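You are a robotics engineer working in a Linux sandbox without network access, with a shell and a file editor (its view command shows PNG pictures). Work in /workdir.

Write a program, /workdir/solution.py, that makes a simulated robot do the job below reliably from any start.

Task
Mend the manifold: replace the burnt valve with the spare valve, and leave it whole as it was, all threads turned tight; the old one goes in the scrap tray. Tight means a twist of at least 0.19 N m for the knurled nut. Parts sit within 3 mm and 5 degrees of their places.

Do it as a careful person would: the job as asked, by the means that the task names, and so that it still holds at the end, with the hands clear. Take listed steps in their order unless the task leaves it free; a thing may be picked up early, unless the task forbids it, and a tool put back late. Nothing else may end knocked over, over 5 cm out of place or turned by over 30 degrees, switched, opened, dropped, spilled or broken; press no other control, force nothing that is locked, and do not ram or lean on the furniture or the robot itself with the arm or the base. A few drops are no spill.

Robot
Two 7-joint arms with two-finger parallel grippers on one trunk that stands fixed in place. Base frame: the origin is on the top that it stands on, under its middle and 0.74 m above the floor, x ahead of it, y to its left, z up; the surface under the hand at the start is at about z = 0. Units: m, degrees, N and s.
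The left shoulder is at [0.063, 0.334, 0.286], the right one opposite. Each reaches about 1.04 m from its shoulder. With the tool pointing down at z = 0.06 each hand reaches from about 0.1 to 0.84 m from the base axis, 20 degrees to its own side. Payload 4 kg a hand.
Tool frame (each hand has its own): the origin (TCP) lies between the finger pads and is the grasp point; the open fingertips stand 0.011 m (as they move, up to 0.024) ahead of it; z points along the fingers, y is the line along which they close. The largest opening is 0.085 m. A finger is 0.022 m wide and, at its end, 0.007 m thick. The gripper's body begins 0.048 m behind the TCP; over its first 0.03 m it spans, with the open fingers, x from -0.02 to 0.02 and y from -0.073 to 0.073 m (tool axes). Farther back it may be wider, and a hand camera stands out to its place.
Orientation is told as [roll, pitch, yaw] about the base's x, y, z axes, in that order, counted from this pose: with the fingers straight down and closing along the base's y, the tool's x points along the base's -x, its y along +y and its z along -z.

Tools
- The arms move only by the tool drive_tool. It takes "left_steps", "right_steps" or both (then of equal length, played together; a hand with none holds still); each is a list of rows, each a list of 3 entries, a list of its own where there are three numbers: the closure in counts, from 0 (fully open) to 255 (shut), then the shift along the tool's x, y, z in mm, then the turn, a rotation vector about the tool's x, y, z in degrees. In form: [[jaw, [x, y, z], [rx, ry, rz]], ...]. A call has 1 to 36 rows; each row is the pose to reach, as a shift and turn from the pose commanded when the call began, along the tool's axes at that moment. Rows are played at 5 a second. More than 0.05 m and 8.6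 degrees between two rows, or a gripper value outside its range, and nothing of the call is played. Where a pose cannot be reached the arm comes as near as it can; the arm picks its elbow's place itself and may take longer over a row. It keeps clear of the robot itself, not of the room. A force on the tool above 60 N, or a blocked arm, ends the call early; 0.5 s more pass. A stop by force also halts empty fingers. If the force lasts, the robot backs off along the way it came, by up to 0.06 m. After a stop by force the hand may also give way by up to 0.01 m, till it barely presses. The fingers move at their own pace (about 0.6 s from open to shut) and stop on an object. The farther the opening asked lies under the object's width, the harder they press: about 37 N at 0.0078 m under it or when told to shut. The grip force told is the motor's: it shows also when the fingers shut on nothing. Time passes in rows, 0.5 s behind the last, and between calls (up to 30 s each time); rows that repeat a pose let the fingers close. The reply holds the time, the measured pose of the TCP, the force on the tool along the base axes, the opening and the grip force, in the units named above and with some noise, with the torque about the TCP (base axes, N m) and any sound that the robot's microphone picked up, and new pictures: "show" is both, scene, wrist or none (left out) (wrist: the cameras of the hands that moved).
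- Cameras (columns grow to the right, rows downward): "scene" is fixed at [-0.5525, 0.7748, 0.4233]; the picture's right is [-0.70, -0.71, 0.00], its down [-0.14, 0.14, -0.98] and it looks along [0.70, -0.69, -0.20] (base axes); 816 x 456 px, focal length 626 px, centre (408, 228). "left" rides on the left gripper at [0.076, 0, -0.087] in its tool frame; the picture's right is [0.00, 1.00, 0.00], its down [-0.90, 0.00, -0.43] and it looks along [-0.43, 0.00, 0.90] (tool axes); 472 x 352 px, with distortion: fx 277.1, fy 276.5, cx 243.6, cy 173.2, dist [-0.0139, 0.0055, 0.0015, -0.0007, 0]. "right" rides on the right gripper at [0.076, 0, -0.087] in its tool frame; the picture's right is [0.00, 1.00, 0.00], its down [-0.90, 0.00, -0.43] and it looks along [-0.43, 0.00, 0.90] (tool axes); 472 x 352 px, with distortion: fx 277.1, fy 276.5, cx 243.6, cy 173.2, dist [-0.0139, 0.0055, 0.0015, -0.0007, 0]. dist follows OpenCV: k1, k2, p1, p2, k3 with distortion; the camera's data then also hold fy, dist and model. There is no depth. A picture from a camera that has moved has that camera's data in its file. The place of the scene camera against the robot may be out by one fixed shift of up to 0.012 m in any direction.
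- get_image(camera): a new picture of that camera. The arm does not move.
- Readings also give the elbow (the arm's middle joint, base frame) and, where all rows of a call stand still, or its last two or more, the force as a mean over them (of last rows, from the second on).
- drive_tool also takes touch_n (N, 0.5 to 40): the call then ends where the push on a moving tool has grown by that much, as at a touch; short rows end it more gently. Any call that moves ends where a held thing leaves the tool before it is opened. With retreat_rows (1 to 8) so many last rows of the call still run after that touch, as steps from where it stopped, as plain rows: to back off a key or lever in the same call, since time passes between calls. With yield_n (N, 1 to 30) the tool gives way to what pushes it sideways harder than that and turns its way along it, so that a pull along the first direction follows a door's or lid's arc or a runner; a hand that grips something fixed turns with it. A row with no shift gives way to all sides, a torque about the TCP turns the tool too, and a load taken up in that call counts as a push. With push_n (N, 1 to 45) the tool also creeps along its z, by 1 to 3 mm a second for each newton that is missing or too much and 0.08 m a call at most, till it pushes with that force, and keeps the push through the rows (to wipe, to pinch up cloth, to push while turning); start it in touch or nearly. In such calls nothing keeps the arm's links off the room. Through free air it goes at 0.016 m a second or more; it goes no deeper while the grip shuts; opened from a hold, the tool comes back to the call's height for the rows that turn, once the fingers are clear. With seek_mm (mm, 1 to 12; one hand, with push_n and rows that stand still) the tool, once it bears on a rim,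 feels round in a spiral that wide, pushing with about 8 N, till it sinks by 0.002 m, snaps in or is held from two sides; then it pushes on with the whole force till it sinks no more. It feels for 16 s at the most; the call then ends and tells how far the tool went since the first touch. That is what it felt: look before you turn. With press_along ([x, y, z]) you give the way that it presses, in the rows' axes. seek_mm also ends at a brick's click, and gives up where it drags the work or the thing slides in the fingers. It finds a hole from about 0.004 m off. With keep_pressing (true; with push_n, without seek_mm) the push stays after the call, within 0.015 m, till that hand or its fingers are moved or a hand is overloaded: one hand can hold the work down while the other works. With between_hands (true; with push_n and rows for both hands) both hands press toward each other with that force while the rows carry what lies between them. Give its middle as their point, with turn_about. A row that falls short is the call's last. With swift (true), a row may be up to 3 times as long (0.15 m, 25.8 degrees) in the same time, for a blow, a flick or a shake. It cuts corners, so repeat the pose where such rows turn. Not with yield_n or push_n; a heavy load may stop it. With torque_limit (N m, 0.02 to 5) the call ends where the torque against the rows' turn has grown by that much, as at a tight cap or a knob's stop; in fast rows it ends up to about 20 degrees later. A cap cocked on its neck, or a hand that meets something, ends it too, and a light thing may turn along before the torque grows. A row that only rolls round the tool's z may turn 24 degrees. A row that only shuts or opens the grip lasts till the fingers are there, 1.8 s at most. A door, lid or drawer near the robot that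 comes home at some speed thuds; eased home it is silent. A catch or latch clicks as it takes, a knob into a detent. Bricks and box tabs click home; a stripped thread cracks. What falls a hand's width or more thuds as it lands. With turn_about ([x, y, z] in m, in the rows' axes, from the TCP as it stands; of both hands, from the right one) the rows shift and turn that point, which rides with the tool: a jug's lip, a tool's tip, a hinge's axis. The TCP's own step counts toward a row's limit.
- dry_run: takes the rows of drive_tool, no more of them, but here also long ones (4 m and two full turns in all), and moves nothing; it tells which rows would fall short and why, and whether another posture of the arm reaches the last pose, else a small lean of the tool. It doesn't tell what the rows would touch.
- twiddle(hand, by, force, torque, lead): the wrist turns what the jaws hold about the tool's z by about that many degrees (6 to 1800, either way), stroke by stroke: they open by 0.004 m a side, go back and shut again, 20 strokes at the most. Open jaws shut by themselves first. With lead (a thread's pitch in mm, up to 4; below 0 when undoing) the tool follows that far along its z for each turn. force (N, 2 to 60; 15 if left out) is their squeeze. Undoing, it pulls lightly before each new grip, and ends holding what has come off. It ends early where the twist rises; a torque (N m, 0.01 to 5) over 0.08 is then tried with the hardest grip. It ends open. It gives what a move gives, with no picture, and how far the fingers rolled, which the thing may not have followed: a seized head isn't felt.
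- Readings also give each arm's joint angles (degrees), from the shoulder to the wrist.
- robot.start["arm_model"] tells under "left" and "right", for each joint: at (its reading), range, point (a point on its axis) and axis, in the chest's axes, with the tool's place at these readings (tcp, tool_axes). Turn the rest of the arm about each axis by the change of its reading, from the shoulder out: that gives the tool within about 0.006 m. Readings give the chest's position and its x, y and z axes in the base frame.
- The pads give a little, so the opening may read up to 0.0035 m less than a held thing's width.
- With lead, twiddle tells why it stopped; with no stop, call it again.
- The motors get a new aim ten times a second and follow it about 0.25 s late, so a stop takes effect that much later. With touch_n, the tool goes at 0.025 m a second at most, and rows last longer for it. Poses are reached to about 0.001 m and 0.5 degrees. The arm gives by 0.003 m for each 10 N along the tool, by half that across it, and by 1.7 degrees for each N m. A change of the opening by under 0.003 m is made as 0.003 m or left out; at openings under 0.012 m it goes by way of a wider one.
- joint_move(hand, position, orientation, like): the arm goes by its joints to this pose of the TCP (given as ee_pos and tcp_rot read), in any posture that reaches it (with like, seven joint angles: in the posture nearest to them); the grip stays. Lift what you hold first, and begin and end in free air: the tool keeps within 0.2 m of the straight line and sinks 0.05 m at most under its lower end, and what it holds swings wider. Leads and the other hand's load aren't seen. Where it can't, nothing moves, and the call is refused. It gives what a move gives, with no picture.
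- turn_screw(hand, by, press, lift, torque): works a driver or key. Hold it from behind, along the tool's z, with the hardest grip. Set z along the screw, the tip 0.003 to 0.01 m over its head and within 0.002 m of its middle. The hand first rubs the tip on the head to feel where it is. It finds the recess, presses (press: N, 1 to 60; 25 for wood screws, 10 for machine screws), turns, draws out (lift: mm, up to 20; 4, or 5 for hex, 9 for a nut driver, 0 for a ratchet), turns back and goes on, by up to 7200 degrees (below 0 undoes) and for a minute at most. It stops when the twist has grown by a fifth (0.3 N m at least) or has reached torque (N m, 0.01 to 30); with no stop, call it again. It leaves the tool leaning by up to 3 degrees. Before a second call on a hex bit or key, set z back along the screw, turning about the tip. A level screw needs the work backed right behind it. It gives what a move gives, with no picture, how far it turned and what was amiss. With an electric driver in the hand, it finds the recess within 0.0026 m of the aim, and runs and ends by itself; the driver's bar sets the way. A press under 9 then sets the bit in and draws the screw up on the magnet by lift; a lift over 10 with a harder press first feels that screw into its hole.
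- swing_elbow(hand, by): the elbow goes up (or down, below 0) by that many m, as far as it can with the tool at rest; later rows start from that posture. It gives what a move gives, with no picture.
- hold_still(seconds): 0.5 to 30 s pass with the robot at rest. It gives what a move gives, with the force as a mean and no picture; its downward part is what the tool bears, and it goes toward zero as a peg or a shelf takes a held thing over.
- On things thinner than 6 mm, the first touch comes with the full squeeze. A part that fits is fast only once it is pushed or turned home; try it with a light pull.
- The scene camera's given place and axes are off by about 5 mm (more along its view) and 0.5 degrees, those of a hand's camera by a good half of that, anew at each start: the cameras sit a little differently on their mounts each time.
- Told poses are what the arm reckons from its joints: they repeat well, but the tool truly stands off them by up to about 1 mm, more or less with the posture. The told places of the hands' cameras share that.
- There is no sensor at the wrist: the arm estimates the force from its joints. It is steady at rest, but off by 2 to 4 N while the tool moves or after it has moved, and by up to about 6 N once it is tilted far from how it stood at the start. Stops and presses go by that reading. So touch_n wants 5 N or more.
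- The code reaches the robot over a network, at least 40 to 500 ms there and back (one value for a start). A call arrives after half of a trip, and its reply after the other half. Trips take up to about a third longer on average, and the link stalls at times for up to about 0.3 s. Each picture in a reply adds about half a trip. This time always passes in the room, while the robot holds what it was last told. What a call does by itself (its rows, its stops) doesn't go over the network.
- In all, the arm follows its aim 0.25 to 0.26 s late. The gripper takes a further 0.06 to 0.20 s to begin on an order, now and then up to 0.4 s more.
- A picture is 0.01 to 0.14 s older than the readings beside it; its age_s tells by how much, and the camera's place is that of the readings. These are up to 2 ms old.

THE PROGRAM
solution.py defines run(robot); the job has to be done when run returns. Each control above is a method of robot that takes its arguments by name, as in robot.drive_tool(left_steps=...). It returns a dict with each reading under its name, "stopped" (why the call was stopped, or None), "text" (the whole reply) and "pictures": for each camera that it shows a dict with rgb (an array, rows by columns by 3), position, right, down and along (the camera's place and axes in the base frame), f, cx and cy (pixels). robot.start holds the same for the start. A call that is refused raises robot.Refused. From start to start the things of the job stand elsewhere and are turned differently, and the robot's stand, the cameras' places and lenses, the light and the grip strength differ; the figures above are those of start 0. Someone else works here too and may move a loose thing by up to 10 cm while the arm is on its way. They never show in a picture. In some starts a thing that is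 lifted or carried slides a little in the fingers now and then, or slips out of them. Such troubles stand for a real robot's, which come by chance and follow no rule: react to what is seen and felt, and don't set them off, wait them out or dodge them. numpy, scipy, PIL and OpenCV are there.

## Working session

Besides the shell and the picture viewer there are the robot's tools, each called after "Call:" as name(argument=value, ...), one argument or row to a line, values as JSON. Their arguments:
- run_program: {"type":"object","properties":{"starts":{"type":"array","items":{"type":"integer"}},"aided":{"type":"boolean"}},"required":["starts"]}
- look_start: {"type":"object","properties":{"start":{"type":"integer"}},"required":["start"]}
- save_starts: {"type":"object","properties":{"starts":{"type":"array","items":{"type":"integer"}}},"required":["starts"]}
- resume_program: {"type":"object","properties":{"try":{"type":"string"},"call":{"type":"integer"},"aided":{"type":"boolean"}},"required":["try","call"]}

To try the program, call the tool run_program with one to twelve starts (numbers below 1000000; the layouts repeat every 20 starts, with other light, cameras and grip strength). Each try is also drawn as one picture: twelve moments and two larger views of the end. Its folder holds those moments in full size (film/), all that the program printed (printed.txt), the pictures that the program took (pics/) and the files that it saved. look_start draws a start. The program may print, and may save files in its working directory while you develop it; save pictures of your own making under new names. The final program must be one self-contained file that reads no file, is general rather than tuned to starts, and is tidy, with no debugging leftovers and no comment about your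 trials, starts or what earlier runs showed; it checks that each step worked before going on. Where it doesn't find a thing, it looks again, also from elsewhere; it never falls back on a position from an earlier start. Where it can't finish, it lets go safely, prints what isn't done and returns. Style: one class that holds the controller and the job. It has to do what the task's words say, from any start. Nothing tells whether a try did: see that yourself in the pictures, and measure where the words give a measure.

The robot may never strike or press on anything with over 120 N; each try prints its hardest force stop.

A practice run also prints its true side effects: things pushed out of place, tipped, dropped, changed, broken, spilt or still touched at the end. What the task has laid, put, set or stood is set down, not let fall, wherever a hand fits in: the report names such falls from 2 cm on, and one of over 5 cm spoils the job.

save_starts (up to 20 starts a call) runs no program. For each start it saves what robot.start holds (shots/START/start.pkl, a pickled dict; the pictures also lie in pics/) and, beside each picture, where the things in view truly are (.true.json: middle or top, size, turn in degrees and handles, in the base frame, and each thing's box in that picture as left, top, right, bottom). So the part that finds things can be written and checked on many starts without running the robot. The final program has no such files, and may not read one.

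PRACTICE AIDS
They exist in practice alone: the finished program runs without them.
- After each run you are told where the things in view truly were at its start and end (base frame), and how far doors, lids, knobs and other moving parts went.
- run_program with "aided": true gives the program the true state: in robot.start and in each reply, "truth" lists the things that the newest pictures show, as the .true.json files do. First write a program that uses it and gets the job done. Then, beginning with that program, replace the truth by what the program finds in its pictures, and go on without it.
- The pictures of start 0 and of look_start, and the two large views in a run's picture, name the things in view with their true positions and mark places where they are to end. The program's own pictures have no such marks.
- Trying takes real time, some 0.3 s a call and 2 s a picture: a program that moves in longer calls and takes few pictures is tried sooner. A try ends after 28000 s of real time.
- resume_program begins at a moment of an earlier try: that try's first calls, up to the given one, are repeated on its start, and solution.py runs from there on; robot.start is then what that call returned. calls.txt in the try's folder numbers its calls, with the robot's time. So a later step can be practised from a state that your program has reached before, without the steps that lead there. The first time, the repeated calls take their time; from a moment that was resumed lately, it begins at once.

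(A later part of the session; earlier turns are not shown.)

Call:
run_program(
  starts=[124,180,190,191,192,193,194,195,196,197,198,199],
)

```text
start 124: the program ran to its end; ended at 978 s after 352 calls; force stops 0; side effects: none; picture: runs/052_start124/film.png
truly, at the start (base frame, m): grey valve middle [0.24, -0.061, 0.037], turned -90.0 degrees; spare valve middle [0.185, -0.271, 0.009], turned 85.0 degrees; feed plate middle [0.24, -0.044, 0.07], turned -90.0 degrees; grey valve middle [0.24, -0.061, 0.087], turned -90.0 degrees; end cover middle [0.24, -0.05, 0.104], turned -90.0 degrees; knurled nut middle [0.24, -0.022, 0.12], turned -90.0 degrees; knurled nut middle [0.24, -0.078, 0.12], turned -90.0 degrees; burnt valve middle [0.24, -0.061, 0.053], turned -90.0 degrees; scrap tray top [0.27, 0.2, 0.004], turned -90.0 degrees; valve leaflet middle [0.55, -0.107, 0.133], turned -90.0 degrees; scrap tray middle [0.27, 0.2, 0.015], turned -90.0 degrees
truly, at the end (base frame, m): grey valve middle [0.24, -0.061, 0.037], turned -90.0 degrees; spare valve middle [0.24, -0.061, 0.053], turned -90.0 degrees; feed plate middle [0.24, -0.044, 0.07], turned -90.0 degrees; grey valve middle [0.24, -0.061, 0.087], turned -90.0 degrees; end cover middle [0.24, -0.05, 0.104], turned -90.0 degrees; knurled nut middle [0.24, -0.022, 0.12], turned -118.0 degrees; knurled nut middle [0.24, -0.078, 0.12], turned -126.0 degrees; burnt valve middle [0.268, 0.199, 0.013], turned -90.0 degrees; scrap tray top [0.27, 0.2, 0.004], turned -90.0 degrees; valve leaflet middle [0.55, -0.107, 0.133], turned -90.0 degrees; scrap tray middle [0.27, 0.2, 0.015], turned -90.0 degrees
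Setback: the end cover slipped out of the fingers.
The manifold is mended.

start 180: the program ran to its end; ended at 992 s after 388 calls; force stops 0; side effects: none; picture: runs/052_start180/film.png
truly, at the start (base frame, m): grey valve middle [0.24, -0.161, 0.037], turned -90.0 degrees; spare valve middle [0.219, -0.52, 0.009], turned -152.0 degrees; feed plate middle [0.24, -0.144, 0.07], turned -90.0 degrees; grey valve middle [0.24, -0.161, 0.087], turned -90.0 degrees; end cover middle [0.24, -0.15, 0.104], turned -90.0 degrees; knurled nut middle [0.24, -0.122, 0.12], turned -90.0 degrees; knurled nut middle [0.24, -0.178, 0.12], turned -90.0 degrees; burnt valve middle [0.24, -0.161, 0.053], turned -90.0 degrees; scrap tray top [0.27, 0.1, 0.004], turned -90.0 degrees; valve leaflet middle [0.561, 0.025, 0.133], turned -97.0 degrees; scrap tray middle [0.27, 0.1, 0.015], turned -90.0 degrees
truly, at the end (base frame, m): grey valve middle [0.24, -0.161, 0.037], turned -90.0 degrees; spare valve middle [0.241, -0.161, 0.053], turned -90.0 degrees; feed plate middle [0.24, -0.145, 0.07], turned -90.0 degrees; grey valve middle [0.24, -0.161, 0.087], turned -90.0 degrees; end cover middle [0.24, -0.151, 0.104], turned -90.0 degrees; knurled nut middle [0.24, -0.122, 0.12], turned -93.0 degrees; knurled nut middle [0.24, -0.178, 0.12], turned 111.0 degrees; burnt valve middle [0.271, 0.099, 0.013], turned 90.0 degrees; scrap tray top [0.27, 0.1, 0.004], turned -90.0 degrees; scrap tray middle [0.27, 0.1, 0.015], turned -90.0 degrees; valve leaflet middle [0.561, 0.025, 0.133], turned -97.0 degrees
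Setback: the spare valve slipped out of the fingers.
The manifold is mended.

start 190: the program ran to its end; ended at 844 s after 351 calls; force stops 0; side effects: none; picture: runs/052_start190/film.png
truly, at the start (base frame, m): grey valve middle [0.24, -0.161, 0.037], turned -90.0 degrees; spare valve middle [0.304, -0.355, 0.009], turned 105.0 degrees; feed plate middle [0.24, -0.144, 0.07], turned -90.0 degrees; grey valve middle [0.24, -0.161, 0.087], turned -90.0 degrees; end cover middle [0.24, -0.15, 0.104], turned -90.0 degrees; knurled nut middle [0.24, -0.122, 0.12], turned -90.0 degrees; knurled nut middle [0.24, -0.178, 0.12], turned -90.0 degrees; burnt valve middle [0.24, -0.161, 0.053], turned -90.0 degrees; scrap tray top [0.27, 0.1, 0.004], turned -90.0 degrees; valve leaflet middle [0.602, -0.209, 0.133], turned -101.0 degrees; scrap tray middle [0.27, 0.1, 0.015], turned -90.0 degrees
truly, at the end (base frame, m): grey valve middle [0.24, -0.161, 0.037], turned -90.0 degrees; spare valve middle [0.24, -0.16, 0.053], turned -90.0 degrees; feed plate middle [0.24, -0.145, 0.07], turned -90.0 degrees; grey valve middle [0.24, -0.161, 0.087], turned -90.0 degrees; end cover middle [0.24, -0.15, 0.104], turned -90.0 degrees; knurled nut middle [0.24, -0.122, 0.12], turned -120.0 degrees; knurled nut middle [0.24, -0.178, 0.12], turned 143.0 degrees; burnt valve middle [0.27, 0.099, 0.013], turned -90.0 degrees; scrap tray top [0.27, 0.1, 0.004], turned -90.0 degrees; scrap tray middle [0.27, 0.1, 0.015], turned -90.0 degrees; valve leaflet middle [0.602, -0.209, 0.133], turned -101.0 degrees
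The manifold is mended.

start 191: the program ran to its end; ended at 978 s after 358 calls; force stops 0; side effects: none; picture: runs/052_start191/film.png
truly, at the start (base frame, m): grey valve middle [0.24, -0.111, 0.037], turned -90.0 degrees; spare valve middle [0.48, -0.254, 0.009], turned 158.0 degrees; feed plate middle [0.24, -0.094, 0.07], turned -90.0 degrees; grey valve middle [0.24, -0.111, 0.087], turned -90.0 degrees; end cover middle [0.24, -0.1, 0.104], turned -90.0 degrees; knurled nut middle [0.24, -0.072, 0.12], turned -90.0 degrees; knurled nut middle [0.24, -0.128, 0.12], turned -90.0 degrees; burnt valve middle [0.24, -0.111, 0.053], turned -90.0 degrees; scrap tray top [0.27, 0.15, 0.004], turned -90.0 degrees; valve leaflet middle [0.583, 0.039, 0.133], turned -86.0 degrees; scrap tray middle [0.27, 0.15, 0.015], turned -90.0 degrees
truly, at the end (base frame, m): grey valve middle [0.24, -0.111, 0.037], turned -90.0 degrees; spare valve middle [0.239, -0.111, 0.053], turned -90.0 degrees; feed plate middle [0.239, -0.094, 0.07], turned -90.0 degrees; grey valve middle [0.239, -0.111, 0.087], turned -90.0 degrees; end cover middle [0.239, -0.101, 0.104], turned -90.0 degrees; knurled nut middle [0.24, -0.072, 0.12], turned -121.0 degrees; knurled nut middle [0.24, -0.128, 0.12], turned -127.0 degrees; burnt valve middle [0.269, 0.149, 0.013], turned -90.0 degrees; scrap tray top [0.27, 0.15, 0.004], turned -90.0 degrees; scrap tray middle [0.27, 0.15, 0.015], turned -90.0 degrees; valve leaflet middle [0.583, 0.039, 0.133], turned -86.0 degrees
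Setback: the spare valve slipped out of the fingers.
The manifold is mended.

start 192: the program ran to its end; ended at 862 s after 331 calls; force stops 0; side effects: none; picture: runs/052_start192/film.png
truly, at the start (base frame, m): grey valve middle [0.24, -0.16, 0.037], turned -90.0 degrees; spare valve middle [0.253, -0.308, 0.009], turned 43.0 degrees; feed plate middle [0.24, -0.144, 0.07], turned -90.0 degrees; grey valve middle [0.24, -0.161, 0.087], turned -90.0 degrees; end cover middle [0.24, -0.15, 0.104], turned -90.0 degrees; knurled nut middle [0.24, -0.122, 0.12], turned -90.0 degrees; knurled nut middle [0.24, -0.178, 0.12], turned -90.0 degrees; burnt valve middle [0.24, -0.16, 0.053], turned -90.0 degrees; scrap tray top [0.27, 0.1, 0.004], turned -90.0 degrees; valve leaflet middle [0.573, 0.031, 0.133], turned -88.0 degrees; scrap tray middle [0.27, 0.1, 0.015], turned -90.0 degrees
truly, at the end (base frame, m): grey valve middle [0.24, -0.161, 0.037], turned -90.0 degrees; spare valve middle [0.24, -0.161, 0.053], turned -90.0 degrees; feed plate middle [0.24, -0.144, 0.07], turned -90.0 degrees; grey valve middle [0.24, -0.161, 0.087], turned -90.0 degrees; end cover middle [0.24, -0.151, 0.104], turned -90.0 degrees; knurled nut middle [0.24, -0.122, 0.12], turned -121.0 degrees; knurled nut middle [0.24, -0.178, 0.12], turned 113.0 degrees; burnt valve middle [0.269, 0.098, 0.013], turned -90.0 degrees; scrap tray top [0.27, 0.1, 0.004], turned -90.0 degrees; scrap tray middle [0.27, 0.1, 0.015], turned -90.0 degrees; valve leaflet middle [0.573, 0.031, 0.133], turned -88.0 degrees
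The manifold is mended.

start 193: the program ran to its end; ended at 835 s after 320 calls; force stops 0; side effects: none; picture: runs/052_start193/film.png
truly, at the start (base frame, m): grey valve middle [0.24, -0.06, 0.037], turned -90.0 degrees; spare valve middle [0.092, -0.169, 0.009], turned 18.0 degrees; feed plate middle [0.24, -0.044, 0.07], turned -90.0 degrees; grey valve middle [0.24, -0.061, 0.087], turned -90.0 degrees; end cover middle [0.24, -0.05, 0.104], turned -90.0 degrees; knurled nut middle [0.24, -0.022, 0.12], turned -90.0 degrees; knurled nut middle [0.24, -0.078, 0.12], turned -90.0 degrees; burnt valve middle [0.24, -0.06, 0.053], turned -90.0 degrees; scrap tray top [0.27, 0.2, 0.004], turned -90.0 degrees; valve leaflet middle [0.549, 0.057, 0.133], turned -91.0 degrees; scrap tray middle [0.27, 0.2, 0.015], turned -90.0 degrees
truly, at the end (base frame, m): grey valve middle [0.24, -0.061, 0.037], turned -90.0 degrees; spare valve middle [0.24, -0.06, 0.053], turned -90.0 degrees; feed plate middle [0.241, -0.045, 0.07], turned -90.0 degrees; grey valve middle [0.241, -0.061, 0.087], turned -90.0 degrees; end cover middle [0.24, -0.05, 0.104], turned -90.0 degrees; knurled nut middle [0.24, -0.022, 0.12], turned -117.0 degrees; knurled nut middle [0.24, -0.078, 0.12], turned -125.0 degrees; burnt valve middle [0.269, 0.199, 0.013], turned -90.0 degrees; scrap tray top [0.27, 0.2, 0.004], turned -90.0 degrees; valve leaflet middle [0.549, 0.057, 0.133], turned -91.0 degrees; scrap tray middle [0.27, 0.2, 0.015], turned -90.0 degrees
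The manifold is mended.

start 194: the program ran to its end; ended at 1020 s after 353 calls; force stops 0; side effects: none; picture: runs/052_start194/film.png
truly, at the start (base frame, m): grey valve middle [0.24, -0.161, 0.037], turned -90.0 degrees; spare valve middle [0.205, -0.295, 0.009], turned -149.0 degrees; feed plate middle [0.24, -0.144, 0.07], turned -90.0 degrees; grey valve middle [0.24, -0.161, 0.087], turned -90.0 degrees; end cover middle [0.24, -0.15, 0.104], turned -90.0 degrees; knurled nut middle [0.24, -0.122, 0.12], turned -90.0 degrees; knurled nut middle [0.24, -0.178, 0.12], turned -90.0 degrees; burnt valve middle [0.24, -0.161, 0.053], turned -90.0 degrees; scrap tray top [0.27, 0.1, 0.004], turned -90.0 degrees; valve leaflet middle [0.6, -0.012, 0.133], turned -105.0 degrees; scrap tray middle [0.27, 0.1, 0.015], turned -90.0 degrees
truly, at the end (base frame, m): grey valve middle [0.24, -0.161, 0.037], turned -90.0 degrees; spare valve middle [0.241, -0.161, 0.053], turned -90.0 degrees; feed plate middle [0.239, -0.144, 0.07], turned -90.0 degrees; grey valve middle [0.241, -0.161, 0.087], turned -90.0 degrees; end cover middle [0.24, -0.151, 0.104], turned -90.0 degrees; knurled nut middle [0.24, -0.122, 0.12], turned -120.0 degrees; knurled nut middle [0.24, -0.178, 0.12], turned 113.0 degrees; burnt valve middle [0.271, 0.098, 0.013], turned -90.0 degrees; scrap tray top [0.27, 0.1, 0.004], turned -90.0 degrees; scrap tray middle [0.27, 0.1, 0.015], turned -90.0 degrees; valve leaflet middle [0.6, -0.012, 0.133], turned -105.0 degrees
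The manifold is mended.

start 195: the program ran to its end; ended at 923 s after 373 calls; force stops 0; side effects: none; picture: runs/052_start195/film.png
truly, at the start (base frame, m): grey valve middle [0.19, -0.161, 0.037], turned -90.0 degrees; spare valve middle [0.306, -0.323, 0.009], turned -135.0 degrees; feed plate middle [0.19, -0.144, 0.07], turned -90.0 degrees; grey valve middle [0.19, -0.161, 0.087], turned -90.0 degrees; end cover middle [0.19, -0.15, 0.104], turned -90.0 degrees; knurled nut middle [0.19, -0.122, 0.12], turned -90.0 degrees; knurled nut middle [0.19, -0.178, 0.12], turned -90.0 degrees; burnt valve middle [0.19, -0.161, 0.053], turned -90.0 degrees; scrap tray top [0.22, 0.1, 0.004], turned -90.0 degrees; valve leaflet middle [0.562, -0.159, 0.133], turned -86.0 degrees; scrap tray middle [0.22, 0.1, 0.015], turned -90.0 degrees
truly, at the end (base frame, m): grey valve middle [0.19, -0.161, 0.037], turned -90.0 degrees; spare valve middle [0.189, -0.161, 0.053], turned -90.0 degrees; feed plate middle [0.19, -0.145, 0.07], turned -90.0 degrees; grey valve middle [0.19, -0.161, 0.087], turned -90.0 degrees; end cover middle [0.19, -0.15, 0.104], turned -90.0 degrees; knurled nut middle [0.19, -0.122, 0.12], turned 110.0 degrees; knurled nut middle [0.19, -0.178, 0.12], turned 105.0 degrees; burnt valve middle [0.22, 0.099, 0.013], turned -90.0 degrees; scrap tray top [0.22, 0.1, 0.004], turned -90.0 degrees; scrap tray middle [0.22, 0.1, 0.015], turned -90.0 degrees; valve leaflet middle [0.562, -0.159, 0.133], turned -86.0 degrees
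The manifold is mended.

start 196: the program ran to its end; ended at 818 s after 346 calls; force stops 0; side effects: none; picture: runs/052_start196/film.png
truly, at the start (base frame, m): grey valve middle [0.24, -0.061, 0.037], turned -90.0 degrees; spare valve middle [0.163, -0.295, 0.009], turned -70.0 degrees; feed plate middle [0.24, -0.044, 0.07], turned -90.0 degrees; grey valve middle [0.24, -0.061, 0.087], turned -90.0 degrees; end cover middle [0.24, -0.05, 0.104], turned -90.0 degrees; knurled nut middle [0.24, -0.022, 0.12], turned -90.0 degrees; knurled nut middle [0.24, -0.078, 0.12], turned -90.0 degrees; burnt valve middle [0.24, -0.061, 0.053], turned -90.0 degrees; scrap tray top [0.27, 0.2, 0.004], turned -90.0 degrees; valve leaflet middle [0.625, -0.102, 0.133], turned -81.0 degrees; scrap tray middle [0.27, 0.2, 0.015], turned -90.0 degrees
truly, at the end (base frame, m): grey valve middle [0.24, -0.061, 0.037], turned -90.0 degrees; spare valve middle [0.24, -0.061, 0.053], turned -90.0 degrees; feed plate middle [0.241, -0.045, 0.07], turned -90.0 degrees; grey valve middle [0.24, -0.061, 0.087], turned -90.0 degrees; end cover middle [0.24, -0.051, 0.104], turned -90.0 degrees; knurled nut middle [0.24, -0.022, 0.12], turned -117.0 degrees; knurled nut middle [0.24, -0.078, 0.12], turned -126.0 degrees; burnt valve middle [0.27, 0.199, 0.013], turned -90.0 degrees; scrap tray top [0.27, 0.2, 0.004], turned -90.0 degrees; scrap tray middle [0.27, 0.2, 0.015], turned -90.0 degrees; valve leaflet middle [0.625, -0.102, 0.133], turned -81.0 degrees
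The manifold is mended.

start 197: the program ran to its end; ended at 967 s after 357 calls; force stops 0; side effects: none; picture: runs/052_start197/film.png
truly, at the start (base frame, m): grey valve middle [0.24, 0.039, 0.037], turned -90.0 degrees; spare valve middle [0.156, -0.162, 0.009], turned -15.0 degrees; feed plate middle [0.24, 0.056, 0.07], turned -90.0 degrees; grey valve middle [0.24, 0.039, 0.087], turned -90.0 degrees; end cover middle [0.24, 0.05, 0.104], turned -90.0 degrees; knurled nut middle [0.24, 0.078, 0.12], turned -90.0 degrees; knurled nut middle [0.24, 0.022, 0.12], turned -90.0 degrees; burnt valve middle [0.24, 0.039, 0.053], turned -90.0 degrees; scrap tray top [0.27, 0.3, 0.004], turned -90.0 degrees; valve leaflet middle [0.589, 0.149, 0.133], turned -103.0 degrees; scrap tray middle [0.27, 0.3, 0.015], turned -90.0 degrees
truly, at the end (base frame, m): grey valve middle [0.24, 0.039, 0.037], turned -90.0 degrees; spare valve middle [0.24, 0.039, 0.053], turned -90.0 degrees; feed plate middle [0.24, 0.056, 0.07], turned -90.0 degrees; grey valve middle [0.24, 0.039, 0.087], turned -90.0 degrees; end cover middle [0.24, 0.05, 0.104], turned -90.0 degrees; knurled nut middle [0.24, 0.078, 0.12], turned 101.0 degrees; knurled nut middle [0.24, 0.022, 0.12], turned 112.0 degrees; burnt valve middle [0.279, 0.288, 0.013], turned 90.0 degrees; scrap tray top [0.27, 0.3, 0.004], turned -90.0 degrees; scrap tray middle [0.27, 0.3, 0.015], turned -90.0 degrees; valve leaflet middle [0.589, 0.149, 0.133], turned -103.0 degrees
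Setback: the end cover slipped out of the fingers.
The manifold is mended.

start 198: the program ran to its end; ended at 1026 s after 437 calls; force stops 0; side effects: none; picture: runs/052_start198/film.png
truly, at the start (base frame, m): grey valve middle [0.24, -0.161, 0.037], turned -90.0 degrees; spare valve middle [0.289, -0.272, 0.009], turned -121.0 degrees; feed plate middle [0.24, -0.144, 0.07], turned -90.0 degrees; grey valve middle [0.24, -0.161, 0.087], turned -90.0 degrees; end cover middle [0.24, -0.15, 0.104], turned -90.0 degrees; knurled nut middle [0.24, -0.122, 0.12], turned -90.0 degrees; knurled nut middle [0.24, -0.178, 0.12], turned -90.0 degrees; burnt valve middle [0.24, -0.161, 0.053], turned -90.0 degrees; scrap tray top [0.27, 0.1, 0.004], turned -90.0 degrees; valve leaflet middle [0.547, -0.038, 0.133], turned -100.0 degrees; scrap tray middle [0.27, 0.1, 0.015], turned -90.0 degrees
truly, at the end (base frame, m): grey valve middle [0.24, -0.161, 0.037], turned -90.0 degrees; spare valve middle [0.24, -0.161, 0.053], turned -90.0 degrees; feed plate middle [0.24, -0.144, 0.07], turned -90.0 degrees; grey valve middle [0.24, -0.161, 0.087], turned -90.0 degrees; end cover middle [0.239, -0.151, 0.104], turned -90.0 degrees; knurled nut middle [0.24, -0.122, 0.12], turned -123.0 degrees; knurled nut middle [0.24, -0.178, 0.12], turned 110.0 degrees; burnt valve middle [0.27, 0.099, 0.013], turned -90.0 degrees; scrap tray top [0.27, 0.1, 0.004], turned -90.0 degrees; valve leaflet middle [0.547, -0.038, 0.133], turned -100.0 degrees; scrap tray middle [0.27, 0.1, 0.015], turned -90.0 degrees
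Setback: the end cover slipped out of the fingers.
The manifold is mended.

start 199: the program ran to its end; ended at 987 s after 388 calls; force stops 0; side effects: none; picture: runs/052_start199/film.png
truly, at the start (base frame, m): grey valve middle [0.24, -0.161, 0.037], turned -90.0 degrees; spare valve middle [0.211, -0.301, 0.009], turned -19.0 degrees; feed plate middle [0.24, -0.144, 0.07], turned -90.0 degrees; grey valve middle [0.24, -0.161, 0.087], turned -90.0 degrees; end cover middle [0.24, -0.15, 0.104], turned -90.0 degrees; knurled nut middle [0.24, -0.122, 0.12], turned -90.0 degrees; knurled nut middle [0.24, -0.178, 0.12], turned -90.0 degrees; burnt valve middle [0.24, -0.161, 0.053], turned -90.0 degrees; scrap tray top [0.27, 0.1, 0.004], turned -90.0 degrees; valve leaflet middle [0.538, -0.219, 0.133], turned -97.0 degrees; scrap tray middle [0.27, 0.1, 0.015], turned -90.0 degrees
truly, at the end (base frame, m): grey valve middle [0.24, -0.161, 0.037], turned -90.0 degrees; spare valve middle [0.24, -0.161, 0.053], turned -90.0 degrees; feed plate middle [0.239, -0.145, 0.07], turned -90.0 degrees; grey valve middle [0.239, -0.161, 0.087], turned -90.0 degrees; end cover middle [0.24, -0.151, 0.104], turned -90.0 degrees; knurled nut middle [0.24, -0.122, 0.12], turned -11.0 degrees; knurled nut middle [0.24, -0.178, 0.12], turned 160.0 degrees; burnt valve middle [0.268, 0.099, 0.013], turned -90.0 degrees; scrap tray top [0.27, 0.1, 0.004], turned -90.0 degrees; valve leaflet middle [0.538, -0.219, 0.133], turned -97.0 degrees; scrap tray middle [0.27, 0.1, 0.015], turned -90.0 degrees
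Setback: the second nut slipped out of the fingers.
Setback: the grey valve slipped out of the fingers.
Setback: the first nut slipped out of the fingers.
The manifold is mended.
```

View /workdir/runs/052_start199/film.png

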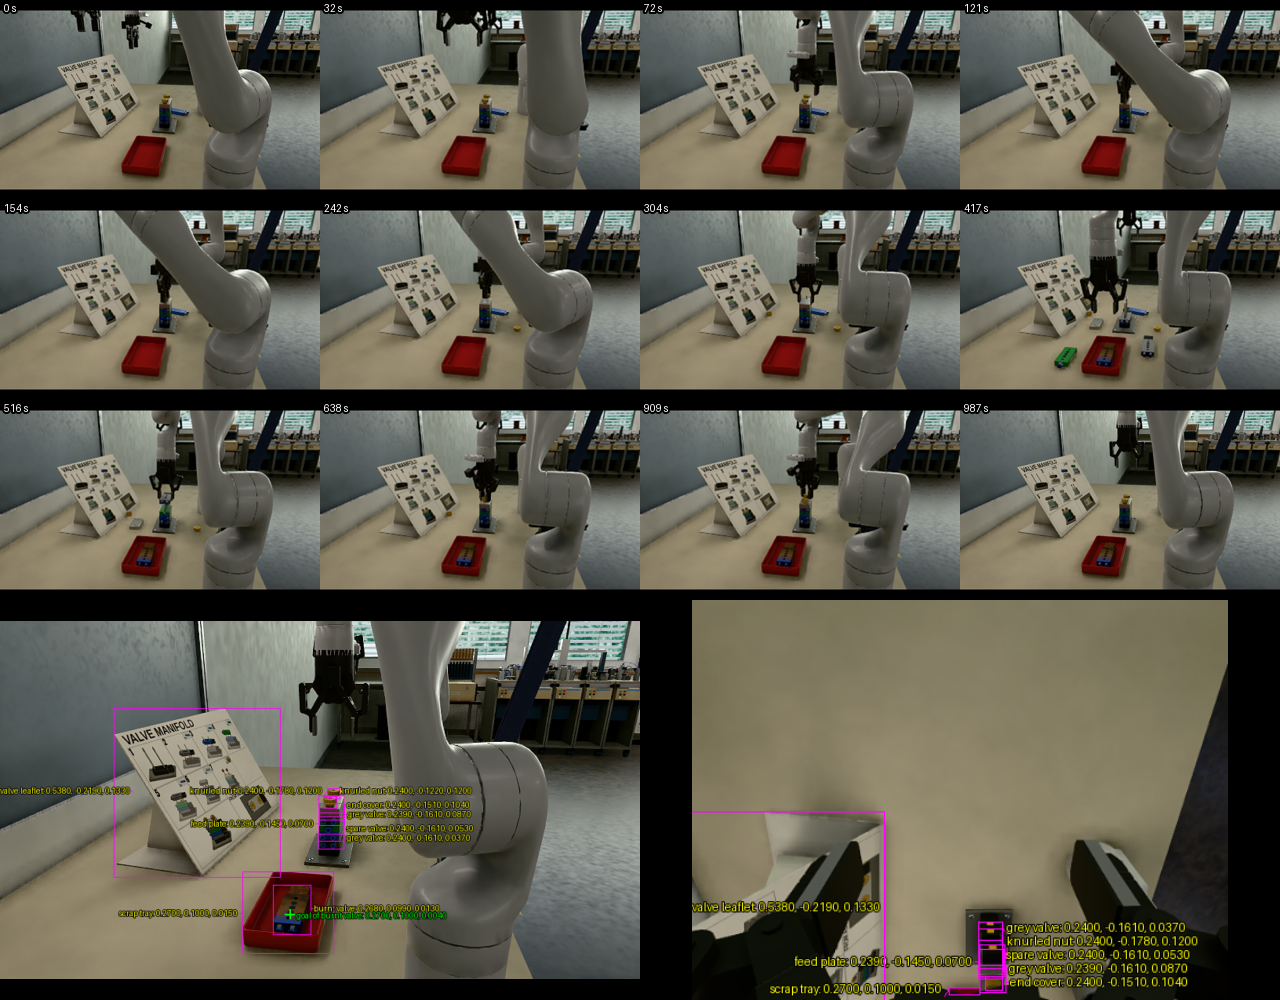

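Call:
run_program(
  starts=[200,201,202,203,204,205,206,207,208,209],
)

```text
start 200: the program ran to its end; ended at 996 s after 361 calls; force stops 0; side effects: none; picture: runs/053_start200/film.png
truly, at the start (base frame, m): grey valve middle [0.24, -0.16, 0.037], turned -90.0 degrees; spare valve middle [0.219, -0.52, 0.009], turned -152.0 degrees; feed plate middle [0.24, -0.144, 0.07], turned -90.0 degrees; grey valve middle [0.24, -0.161, 0.087], turned -90.0 degrees; end cover middle [0.24, -0.15, 0.104], turned -90.0 degrees; knurled nut middle [0.24, -0.122, 0.12], turned -90.0 degrees; knurled nut middle [0.24, -0.178, 0.12], turned -90.0 degrees; burnt valve middle [0.24, -0.16, 0.053], turned -90.0 degrees; scrap tray top [0.27, 0.1, 0.004], turned -90.0 degrees; valve leaflet middle [0.561, 0.025, 0.133], turned -97.0 degrees; scrap tray middle [0.27, 0.1, 0.015], turned -90.0 degrees
truly, at the end (base frame, m): grey valve middle [0.24, -0.161, 0.037], turned -90.0 degrees; spare valve middle [0.241, -0.161, 0.053], turned -90.0 degrees; feed plate middle [0.24, -0.144, 0.07], turned -90.0 degrees; grey valve middle [0.24, -0.161, 0.087], turned -90.0 degrees; end cover middle [0.24, -0.151, 0.104], turned -90.0 degrees; knurled nut middle [0.24, -0.122, 0.12], turned -91.0 degrees; knurled nut middle [0.24, -0.178, 0.12], turned 112.0 degrees; burnt valve middle [0.27, 0.098, 0.013], turned -90.0 degrees; scrap tray top [0.27, 0.1, 0.004], turned -90.0 degrees; scrap tray middle [0.27, 0.1, 0.015], turned -90.0 degrees; valve leaflet middle [0.561, 0.025, 0.133], turned -97.0 degrees
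The manifold is mended.

start 201: the program ran to its end; ended at 857 s after 325 calls; force stops 0; side effects: none; picture: runs/053_start201/film.png
truly, at the start (base frame, m): grey valve middle [0.24, -0.061, 0.037], turned -90.0 degrees; spare valve middle [0.233, -0.268, 0.009], turned 7.0 degrees; feed plate middle [0.24, -0.044, 0.07], turned -90.0 degrees; grey valve middle [0.24, -0.061, 0.087], turned -90.0 degrees; end cover middle [0.24, -0.05, 0.104], turned -90.0 degrees; knurled nut middle [0.24, -0.022, 0.12], turned -90.0 degrees; knurled nut middle [0.24, -0.078, 0.12], turned -90.0 degrees; burnt valve middle [0.24, -0.061, 0.053], turned -90.0 degrees; scrap tray top [0.27, 0.2, 0.004], turned -90.0 degrees; valve leaflet middle [0.586, -0.107, 0.133], turned -81.0 degrees; scrap tray middle [0.27, 0.2, 0.015], turned -90.0 degrees
truly, at the end (base frame, m): grey valve middle [0.24, -0.061, 0.037], turned -90.0 degrees; spare valve middle [0.24, -0.061, 0.053], turned -90.0 degrees; feed plate middle [0.239, -0.045, 0.07], turned -90.0 degrees; grey valve middle [0.24, -0.061, 0.087], turned -90.0 degrees; end cover middle [0.239, -0.051, 0.104], turned -90.0 degrees; knurled nut middle [0.24, -0.022, 0.12], turned -118.0 degrees; knurled nut middle [0.24, -0.078, 0.12], turned -125.0 degrees; burnt valve middle [0.27, 0.197, 0.013], turned -90.0 degrees; scrap tray top [0.27, 0.2, 0.004], turned -90.0 degrees; scrap tray middle [0.27, 0.2, 0.015], turned -90.0 degrees; valve leaflet middle [0.586, -0.107, 0.133], turned -81.0 degrees
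The manifold is mended.

start 202: the program ran to its end; ended at 1190 s after 558 calls; force stops 0; side effects: none; picture: runs/053_start202/film.png
truly, at the start (base frame, m): grey valve middle [0.24, -0.161, 0.037], turned -90.0 degrees; spare valve middle [0.224, -0.343, 0.009], turned -28.0 degrees; feed plate middle [0.24, -0.144, 0.07], turned -90.0 degrees; grey valve middle [0.24, -0.161, 0.087], turned -90.0 degrees; end cover middle [0.24, -0.15, 0.104], turned -90.0 degrees; knurled nut middle [0.24, -0.122, 0.12], turned -90.0 degrees; knurled nut middle [0.24, -0.178, 0.12], turned -90.0 degrees; burnt valve middle [0.24, -0.161, 0.053], turned -90.0 degrees; valve leaflet middle [0.533, -0.007, 0.133], turned -91.0 degrees; scrap tray middle [0.27, 0.1, 0.015], turned -90.0 degrees
truly, at the end (base frame, m): grey valve middle [0.24, -0.161, 0.037], turned -90.0 degrees; spare valve middle [0.24, -0.161, 0.053], turned -90.0 degrees; feed plate middle [0.241, -0.143, 0.07], turned -90.0 degrees; grey valve middle [0.24, -0.161, 0.087], turned -90.0 degrees; end cover middle [0.24, -0.151, 0.104], turned -90.0 degrees; knurled nut middle [0.24, -0.122, 0.12], turned -120.0 degrees; knurled nut middle [0.24, -0.178, 0.12], turned 113.0 degrees; burnt valve middle [0.27, 0.1, 0.013], turned -90.0 degrees; scrap tray top [0.27, 0.1, 0.004], turned -90.0 degrees; scrap tray middle [0.27, 0.1, 0.015], turned -90.0 degrees; valve leaflet middle [0.533, -0.007, 0.133], turned -91.0 degrees
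Setback: the first nut slipped out of the fingers.
Setback: the first nut slipped out of the fingers.
The manifold is mended.

start 203: the program ran to its end; ended at 872 s after 350 calls; force stops 0; side effects: none; picture: runs/053_start203/film.png
truly, at the start (base frame, m): grey valve middle [0.19, -0.06, 0.037], turned -90.0 degrees; spare valve middle [0.288, -0.257, 0.009], turned -108.0 degrees; feed plate middle [0.19, -0.044, 0.07], turned -90.0 degrees; grey valve middle [0.19, -0.061, 0.087], turned -90.0 degrees; end cover middle [0.19, -0.05, 0.104], turned -90.0 degrees; knurled nut middle [0.19, -0.022, 0.12], turned -90.0 degrees; knurled nut middle [0.19, -0.078, 0.12], turned -90.0 degrees; burnt valve middle [0.19, -0.06, 0.053], turned -90.0 degrees; scrap tray top [0.22, 0.2, 0.004], turned -90.0 degrees; valve leaflet middle [0.473, 0.071, 0.133], turned -86.0 degrees; scrap tray middle [0.22, 0.2, 0.015], turned -90.0 degrees
truly, at the end (base frame, m): grey valve middle [0.19, -0.061, 0.037], turned -90.0 degrees; spare valve middle [0.19, -0.061, 0.053], turned -90.0 degrees; feed plate middle [0.19, -0.044, 0.07], turned -90.0 degrees; grey valve middle [0.19, -0.061, 0.087], turned -90.0 degrees; end cover middle [0.19, -0.051, 0.104], turned -90.0 degrees; knurled nut middle [0.19, -0.022, 0.12], turned -122.0 degrees; knurled nut middle [0.19, -0.078, 0.12], turned 110.0 degrees; burnt valve middle [0.228, 0.19, 0.013], turned 90.0 degrees; scrap tray top [0.22, 0.2, 0.004], turned -90.0 degrees; valve leaflet middle [0.473, 0.071, 0.133], turned -86.0 degrees; scrap tray middle [0.22, 0.2, 0.015], turned -90.0 degrees
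Setback: the grey valve slipped out of the fingers.
The manifold is mended.

start 204: the program ran to its end; ended at 913 s after 402 calls; force stops 0; side effects: none; picture: runs/053_start204/film.png
truly, at the start (base frame, m): grey valve middle [0.24, -0.061, 0.037], turned -90.0 degrees; spare valve middle [0.185, -0.271, 0.009], turned 85.0 degrees; feed plate middle [0.24, -0.044, 0.07], turned -90.0 degrees; grey valve middle [0.24, -0.061, 0.087], turned -90.0 degrees; end cover middle [0.24, -0.05, 0.104], turned -90.0 degrees; knurled nut middle [0.24, -0.022, 0.12], turned -90.0 degrees; knurled nut middle [0.24, -0.078, 0.12], turned -90.0 degrees; burnt valve middle [0.24, -0.061, 0.053], turned -90.0 degrees; scrap tray top [0.27, 0.2, 0.004], turned -90.0 degrees; valve leaflet middle [0.55, -0.107, 0.133], turned -90.0 degrees; scrap tray middle [0.27, 0.2, 0.015], turned -90.0 degrees
truly, at the end (base frame, m): grey valve middle [0.239, -0.061, 0.037], turned -90.0 degrees; spare valve middle [0.24, -0.061, 0.053], turned -90.0 degrees; feed plate middle [0.241, -0.045, 0.07], turned -90.0 degrees; grey valve middle [0.239, -0.061, 0.087], turned -90.0 degrees; end cover middle [0.24, -0.051, 0.104], turned -90.0 degrees; knurled nut middle [0.24, -0.022, 0.12], turned -119.0 degrees; knurled nut middle [0.24, -0.078, 0.12], turned -128.0 degrees; burnt valve middle [0.27, 0.198, 0.013], turned -90.0 degrees; scrap tray top [0.27, 0.2, 0.004], turned -90.0 degrees; valve leaflet middle [0.55, -0.107, 0.133], turned -90.0 degrees; scrap tray middle [0.27, 0.2, 0.015], turned -90.0 degrees
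Setback: the spare valve slipped out of the fingers.
Setback: the feed plate slipped out of the fingers.
The manifold is mended.

start 205: the program ran to its end; ended at 1163 s after 435 calls; force stops 0; side effects: none; picture: runs/053_start205/film.png
truly, at the start (base frame, m): grey valve middle [0.24, -0.061, 0.037], turned -90.0 degrees; spare valve middle [0.123, -0.183, 0.009], turned 129.0 degrees; feed plate middle [0.24, -0.044, 0.07], turned -90.0 degrees; grey valve middle [0.24, -0.061, 0.087], turned -90.0 degrees; end cover middle [0.24, -0.05, 0.104], turned -90.0 degrees; knurled nut middle [0.24, -0.022, 0.12], turned -90.0 degrees; knurled nut middle [0.24, -0.078, 0.12], turned -90.0 degrees; burnt valve middle [0.24, -0.061, 0.053], turned -90.0 degrees; scrap tray top [0.27, 0.2, 0.004], turned -90.0 degrees; valve leaflet middle [0.498, 0.047, 0.133], turned -72.0 degrees; scrap tray middle [0.27, 0.2, 0.015], turned -90.0 degrees
truly, at the end (base frame, m): grey valve middle [0.24, -0.061, 0.037], turned -90.0 degrees; spare valve middle [0.24, -0.061, 0.053], turned -90.0 degrees; feed plate middle [0.24, -0.045, 0.07], turned -90.0 degrees; grey valve middle [0.24, -0.061, 0.087], turned -90.0 degrees; end cover middle [0.24, -0.051, 0.104], turned -90.0 degrees; knurled nut middle [0.24, -0.022, 0.12], turned -116.0 degrees; knurled nut middle [0.24, -0.078, 0.12], turned -125.0 degrees; burnt valve middle [0.269, 0.2, 0.013], turned -90.0 degrees; scrap tray top [0.27, 0.2, 0.004], turned -90.0 degrees; valve leaflet middle [0.498, 0.047, 0.133], turned -72.0 degrees; scrap tray middle [0.27, 0.2, 0.015], turned -90.0 degrees
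Setback: the end cover slipped out of the fingers.
Setback: the end cover slipped out of the fingers.
Setback: the first nut slipped out of the fingers.
The manifold is mended.

start 206: the program ran to its end; ended at 971 s after 376 calls; force stops 0; side effects: none; picture: runs/053_start206/film.png
truly, at the start (base frame, m): grey valve middle [0.24, -0.111, 0.037], turned -90.0 degrees; spare valve middle [0.189, -0.26, 0.009], turned 149.0 degrees; feed plate middle [0.24, -0.094, 0.07], turned -90.0 degrees; grey valve middle [0.24, -0.111, 0.087], turned -90.0 degrees; end cover middle [0.24, -0.1, 0.104], turned -90.0 degrees; knurled nut middle [0.24, -0.072, 0.12], turned -90.0 degrees; knurled nut middle [0.24, -0.128, 0.12], turned -90.0 degrees; burnt valve middle [0.24, -0.111, 0.053], turned -90.0 degrees; valve leaflet middle [0.505, -0.026, 0.133], turned -73.0 degrees; scrap tray middle [0.27, 0.15, 0.015], turned -90.0 degrees
truly, at the end (base frame, m): grey valve middle [0.24, -0.111, 0.037], turned -90.0 degrees; spare valve middle [0.24, -0.111, 0.053], turned -90.0 degrees; feed plate middle [0.24, -0.095, 0.07], turned -90.0 degrees; grey valve middle [0.239, -0.111, 0.087], turned -90.0 degrees; end cover middle [0.239, -0.101, 0.104], turned -90.0 degrees; knurled nut middle [0.24, -0.072, 0.12], turned -118.0 degrees; knurled nut middle [0.24, -0.128, 0.12], turned -124.0 degrees; burnt valve middle [0.269, 0.149, 0.013], turned 90.0 degrees; scrap tray top [0.27, 0.15, 0.004], turned -90.0 degrees; valve leaflet middle [0.505, -0.026, 0.133], turned -73.0 degrees; scrap tray middle [0.27, 0.15, 0.015], turned -90.0 degrees
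The manifold is mended.

start 207: the program ran to its end; ended at 815 s after 317 calls; force stops 0; side effects: none; picture: runs/053_start207/film.png
truly, at the start (base frame, m): grey valve middle [0.24, -0.06, 0.037], turned -90.0 degrees; spare valve middle [0.143, -0.213, 0.009], turned 22.0 degrees; feed plate middle [0.24, -0.044, 0.07], turned -90.0 degrees; grey valve middle [0.24, -0.061, 0.087], turned -90.0 degrees; end cover middle [0.24, -0.05, 0.104], turned -90.0 degrees; knurled nut middle [0.24, -0.022, 0.12], turned -90.0 degrees; knurled nut middle [0.24, -0.078, 0.12], turned -90.0 degrees; burnt valve middle [0.24, -0.06, 0.053], turned -90.0 degrees; scrap tray top [0.27, 0.2, 0.004], turned -90.0 degrees; valve leaflet middle [0.575, -0.088, 0.133], turned -85.0 degrees; scrap tray middle [0.27, 0.2, 0.015], turned -90.0 degrees
truly, at the end (base frame, m): grey valve middle [0.24, -0.06, 0.037], turned -90.0 degrees; spare valve middle [0.24, -0.061, 0.053], turned -90.0 degrees; feed plate middle [0.24, -0.044, 0.07], turned -90.0 degrees; grey valve middle [0.24, -0.061, 0.087], turned -90.0 degrees; end cover middle [0.239, -0.05, 0.104], turned -90.0 degrees; knurled nut middle [0.24, -0.022, 0.12], turned -117.0 degrees; knurled nut middle [0.24, -0.078, 0.12], turned -123.0 degrees; burnt valve middle [0.269, 0.201, 0.013], turned 90.0 degrees; scrap tray top [0.27, 0.2, 0.004], turned -90.0 degrees; valve leaflet middle [0.575, -0.088, 0.133], turned -85.0 degrees; scrap tray middle [0.27, 0.2, 0.015], turned -90.0 degrees
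The manifold is mended.

start 208: the program ran to its end; ended at 934 s after 360 calls; force stops 0; side effects: none; picture: runs/053_start208/film.png
truly, at the start (base frame, m): grey valve middle [0.24, -0.16, 0.037], turned -90.0 degrees; spare valve middle [0.243, -0.471, 0.009], turned 86.0 degrees; feed plate middle [0.24, -0.144, 0.07], turned -90.0 degrees; grey valve middle [0.24, -0.161, 0.087], turned -90.0 degrees; end cover middle [0.24, -0.15, 0.104], turned -90.0 degrees; knurled nut middle [0.24, -0.122, 0.12], turned -90.0 degrees; knurled nut middle [0.24, -0.178, 0.12], turned -90.0 degrees; burnt valve middle [0.24, -0.16, 0.053], turned -90.0 degrees; scrap tray top [0.27, 0.1, 0.004], turned -90.0 degrees; valve leaflet middle [0.609, -0.201, 0.133], turned -91.0 degrees; scrap tray middle [0.27, 0.1, 0.015], turned -90.0 degrees
truly, at the end (base frame, m): grey valve middle [0.24, -0.161, 0.037], turned -90.0 degrees; spare valve middle [0.24, -0.161, 0.053], turned -90.0 degrees; feed plate middle [0.24, -0.145, 0.07], turned -90.0 degrees; grey valve middle [0.24, -0.161, 0.087], turned -90.0 degrees; end cover middle [0.239, -0.151, 0.104], turned -90.0 degrees; knurled nut middle [0.24, -0.122, 0.12], turned -123.0 degrees; knurled nut middle [0.24, -0.178, 0.12], turned 113.0 degrees; burnt valve middle [0.27, 0.099, 0.013], turned 90.0 degrees; scrap tray top [0.27, 0.1, 0.004], turned -90.0 degrees; scrap tray middle [0.27, 0.1, 0.015], turned -90.0 degrees; valve leaflet middle [0.609, -0.201, 0.133], turned -91.0 degrees
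The manifold is mended.

start 209: the program ran to its end; ended at 861 s after 333 calls; force stops 0; side effects: none; picture: runs/053_start209/film.png
truly, at the start (base frame, m): grey valve middle [0.19, -0.161, 0.037], turned -90.0 degrees; spare valve middle [0.234, -0.307, 0.009], turned -39.0 degrees; feed plate middle [0.19, -0.144, 0.07], turned -90.0 degrees; grey valve middle [0.19, -0.161, 0.087], turned -90.0 degrees; end cover middle [0.19, -0.15, 0.104], turned -90.0 degrees; knurled nut middle [0.19, -0.122, 0.12], turned -90.0 degrees; knurled nut middle [0.19, -0.178, 0.12], turned -90.0 degrees; burnt valve middle [0.19, -0.161, 0.053], turned -90.0 degrees; scrap tray top [0.22, 0.1, 0.004], turned -90.0 degrees; valve leaflet middle [0.55, -0.141, 0.133], turned -96.0 degrees
truly, at the end (base frame, m): grey valve middle [0.19, -0.161, 0.037], turned -90.0 degrees; spare valve middle [0.189, -0.161, 0.053], turned -90.0 degrees; feed plate middle [0.19, -0.144, 0.07], turned -90.0 degrees; grey valve middle [0.189, -0.161, 0.087], turned -90.0 degrees; end cover middle [0.189, -0.15, 0.104], turned -90.0 degrees; knurled nut middle [0.19, -0.122, 0.12], turned 111.0 degrees; knurled nut middle [0.19, -0.178, 0.12], turned 105.0 degrees; burnt valve middle [0.22, 0.101, 0.013], turned 90.0 degrees; scrap tray top [0.22, 0.1, 0.004], turned -90.0 degrees; scrap tray middle [0.22, 0.1, 0.015], turned -90.0 degrees; valve leaflet middle [0.55, -0.141, 0.133], turned -96.0 degrees
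The manifold is mended.
```

```bash
cd /workdir && cmp solution.py old/final052.py && echo same && wc -l solution.py && python3 -m py_compile solution.py && echo ok; grep -nE "open\(|truth|pickle|imwrite|np\.save|\.load\(" solution.py | head; ls runs | tail -30
```

```text
same
1591 solution.py
ok
046_start188
046_start189
046_start25
047_start184
048_start180
049_start124
050_start124
051_start124
052_start124
052_start180
052_start190
052_start191
052_start192
052_start193
052_start194
052_start195
052_start196
052_start197
052_start198
052_start199
053_start200
053_start201
053_start202
053_start203
053_start204
053_start205
053_start206
053_start207
053_start208
053_start209
```

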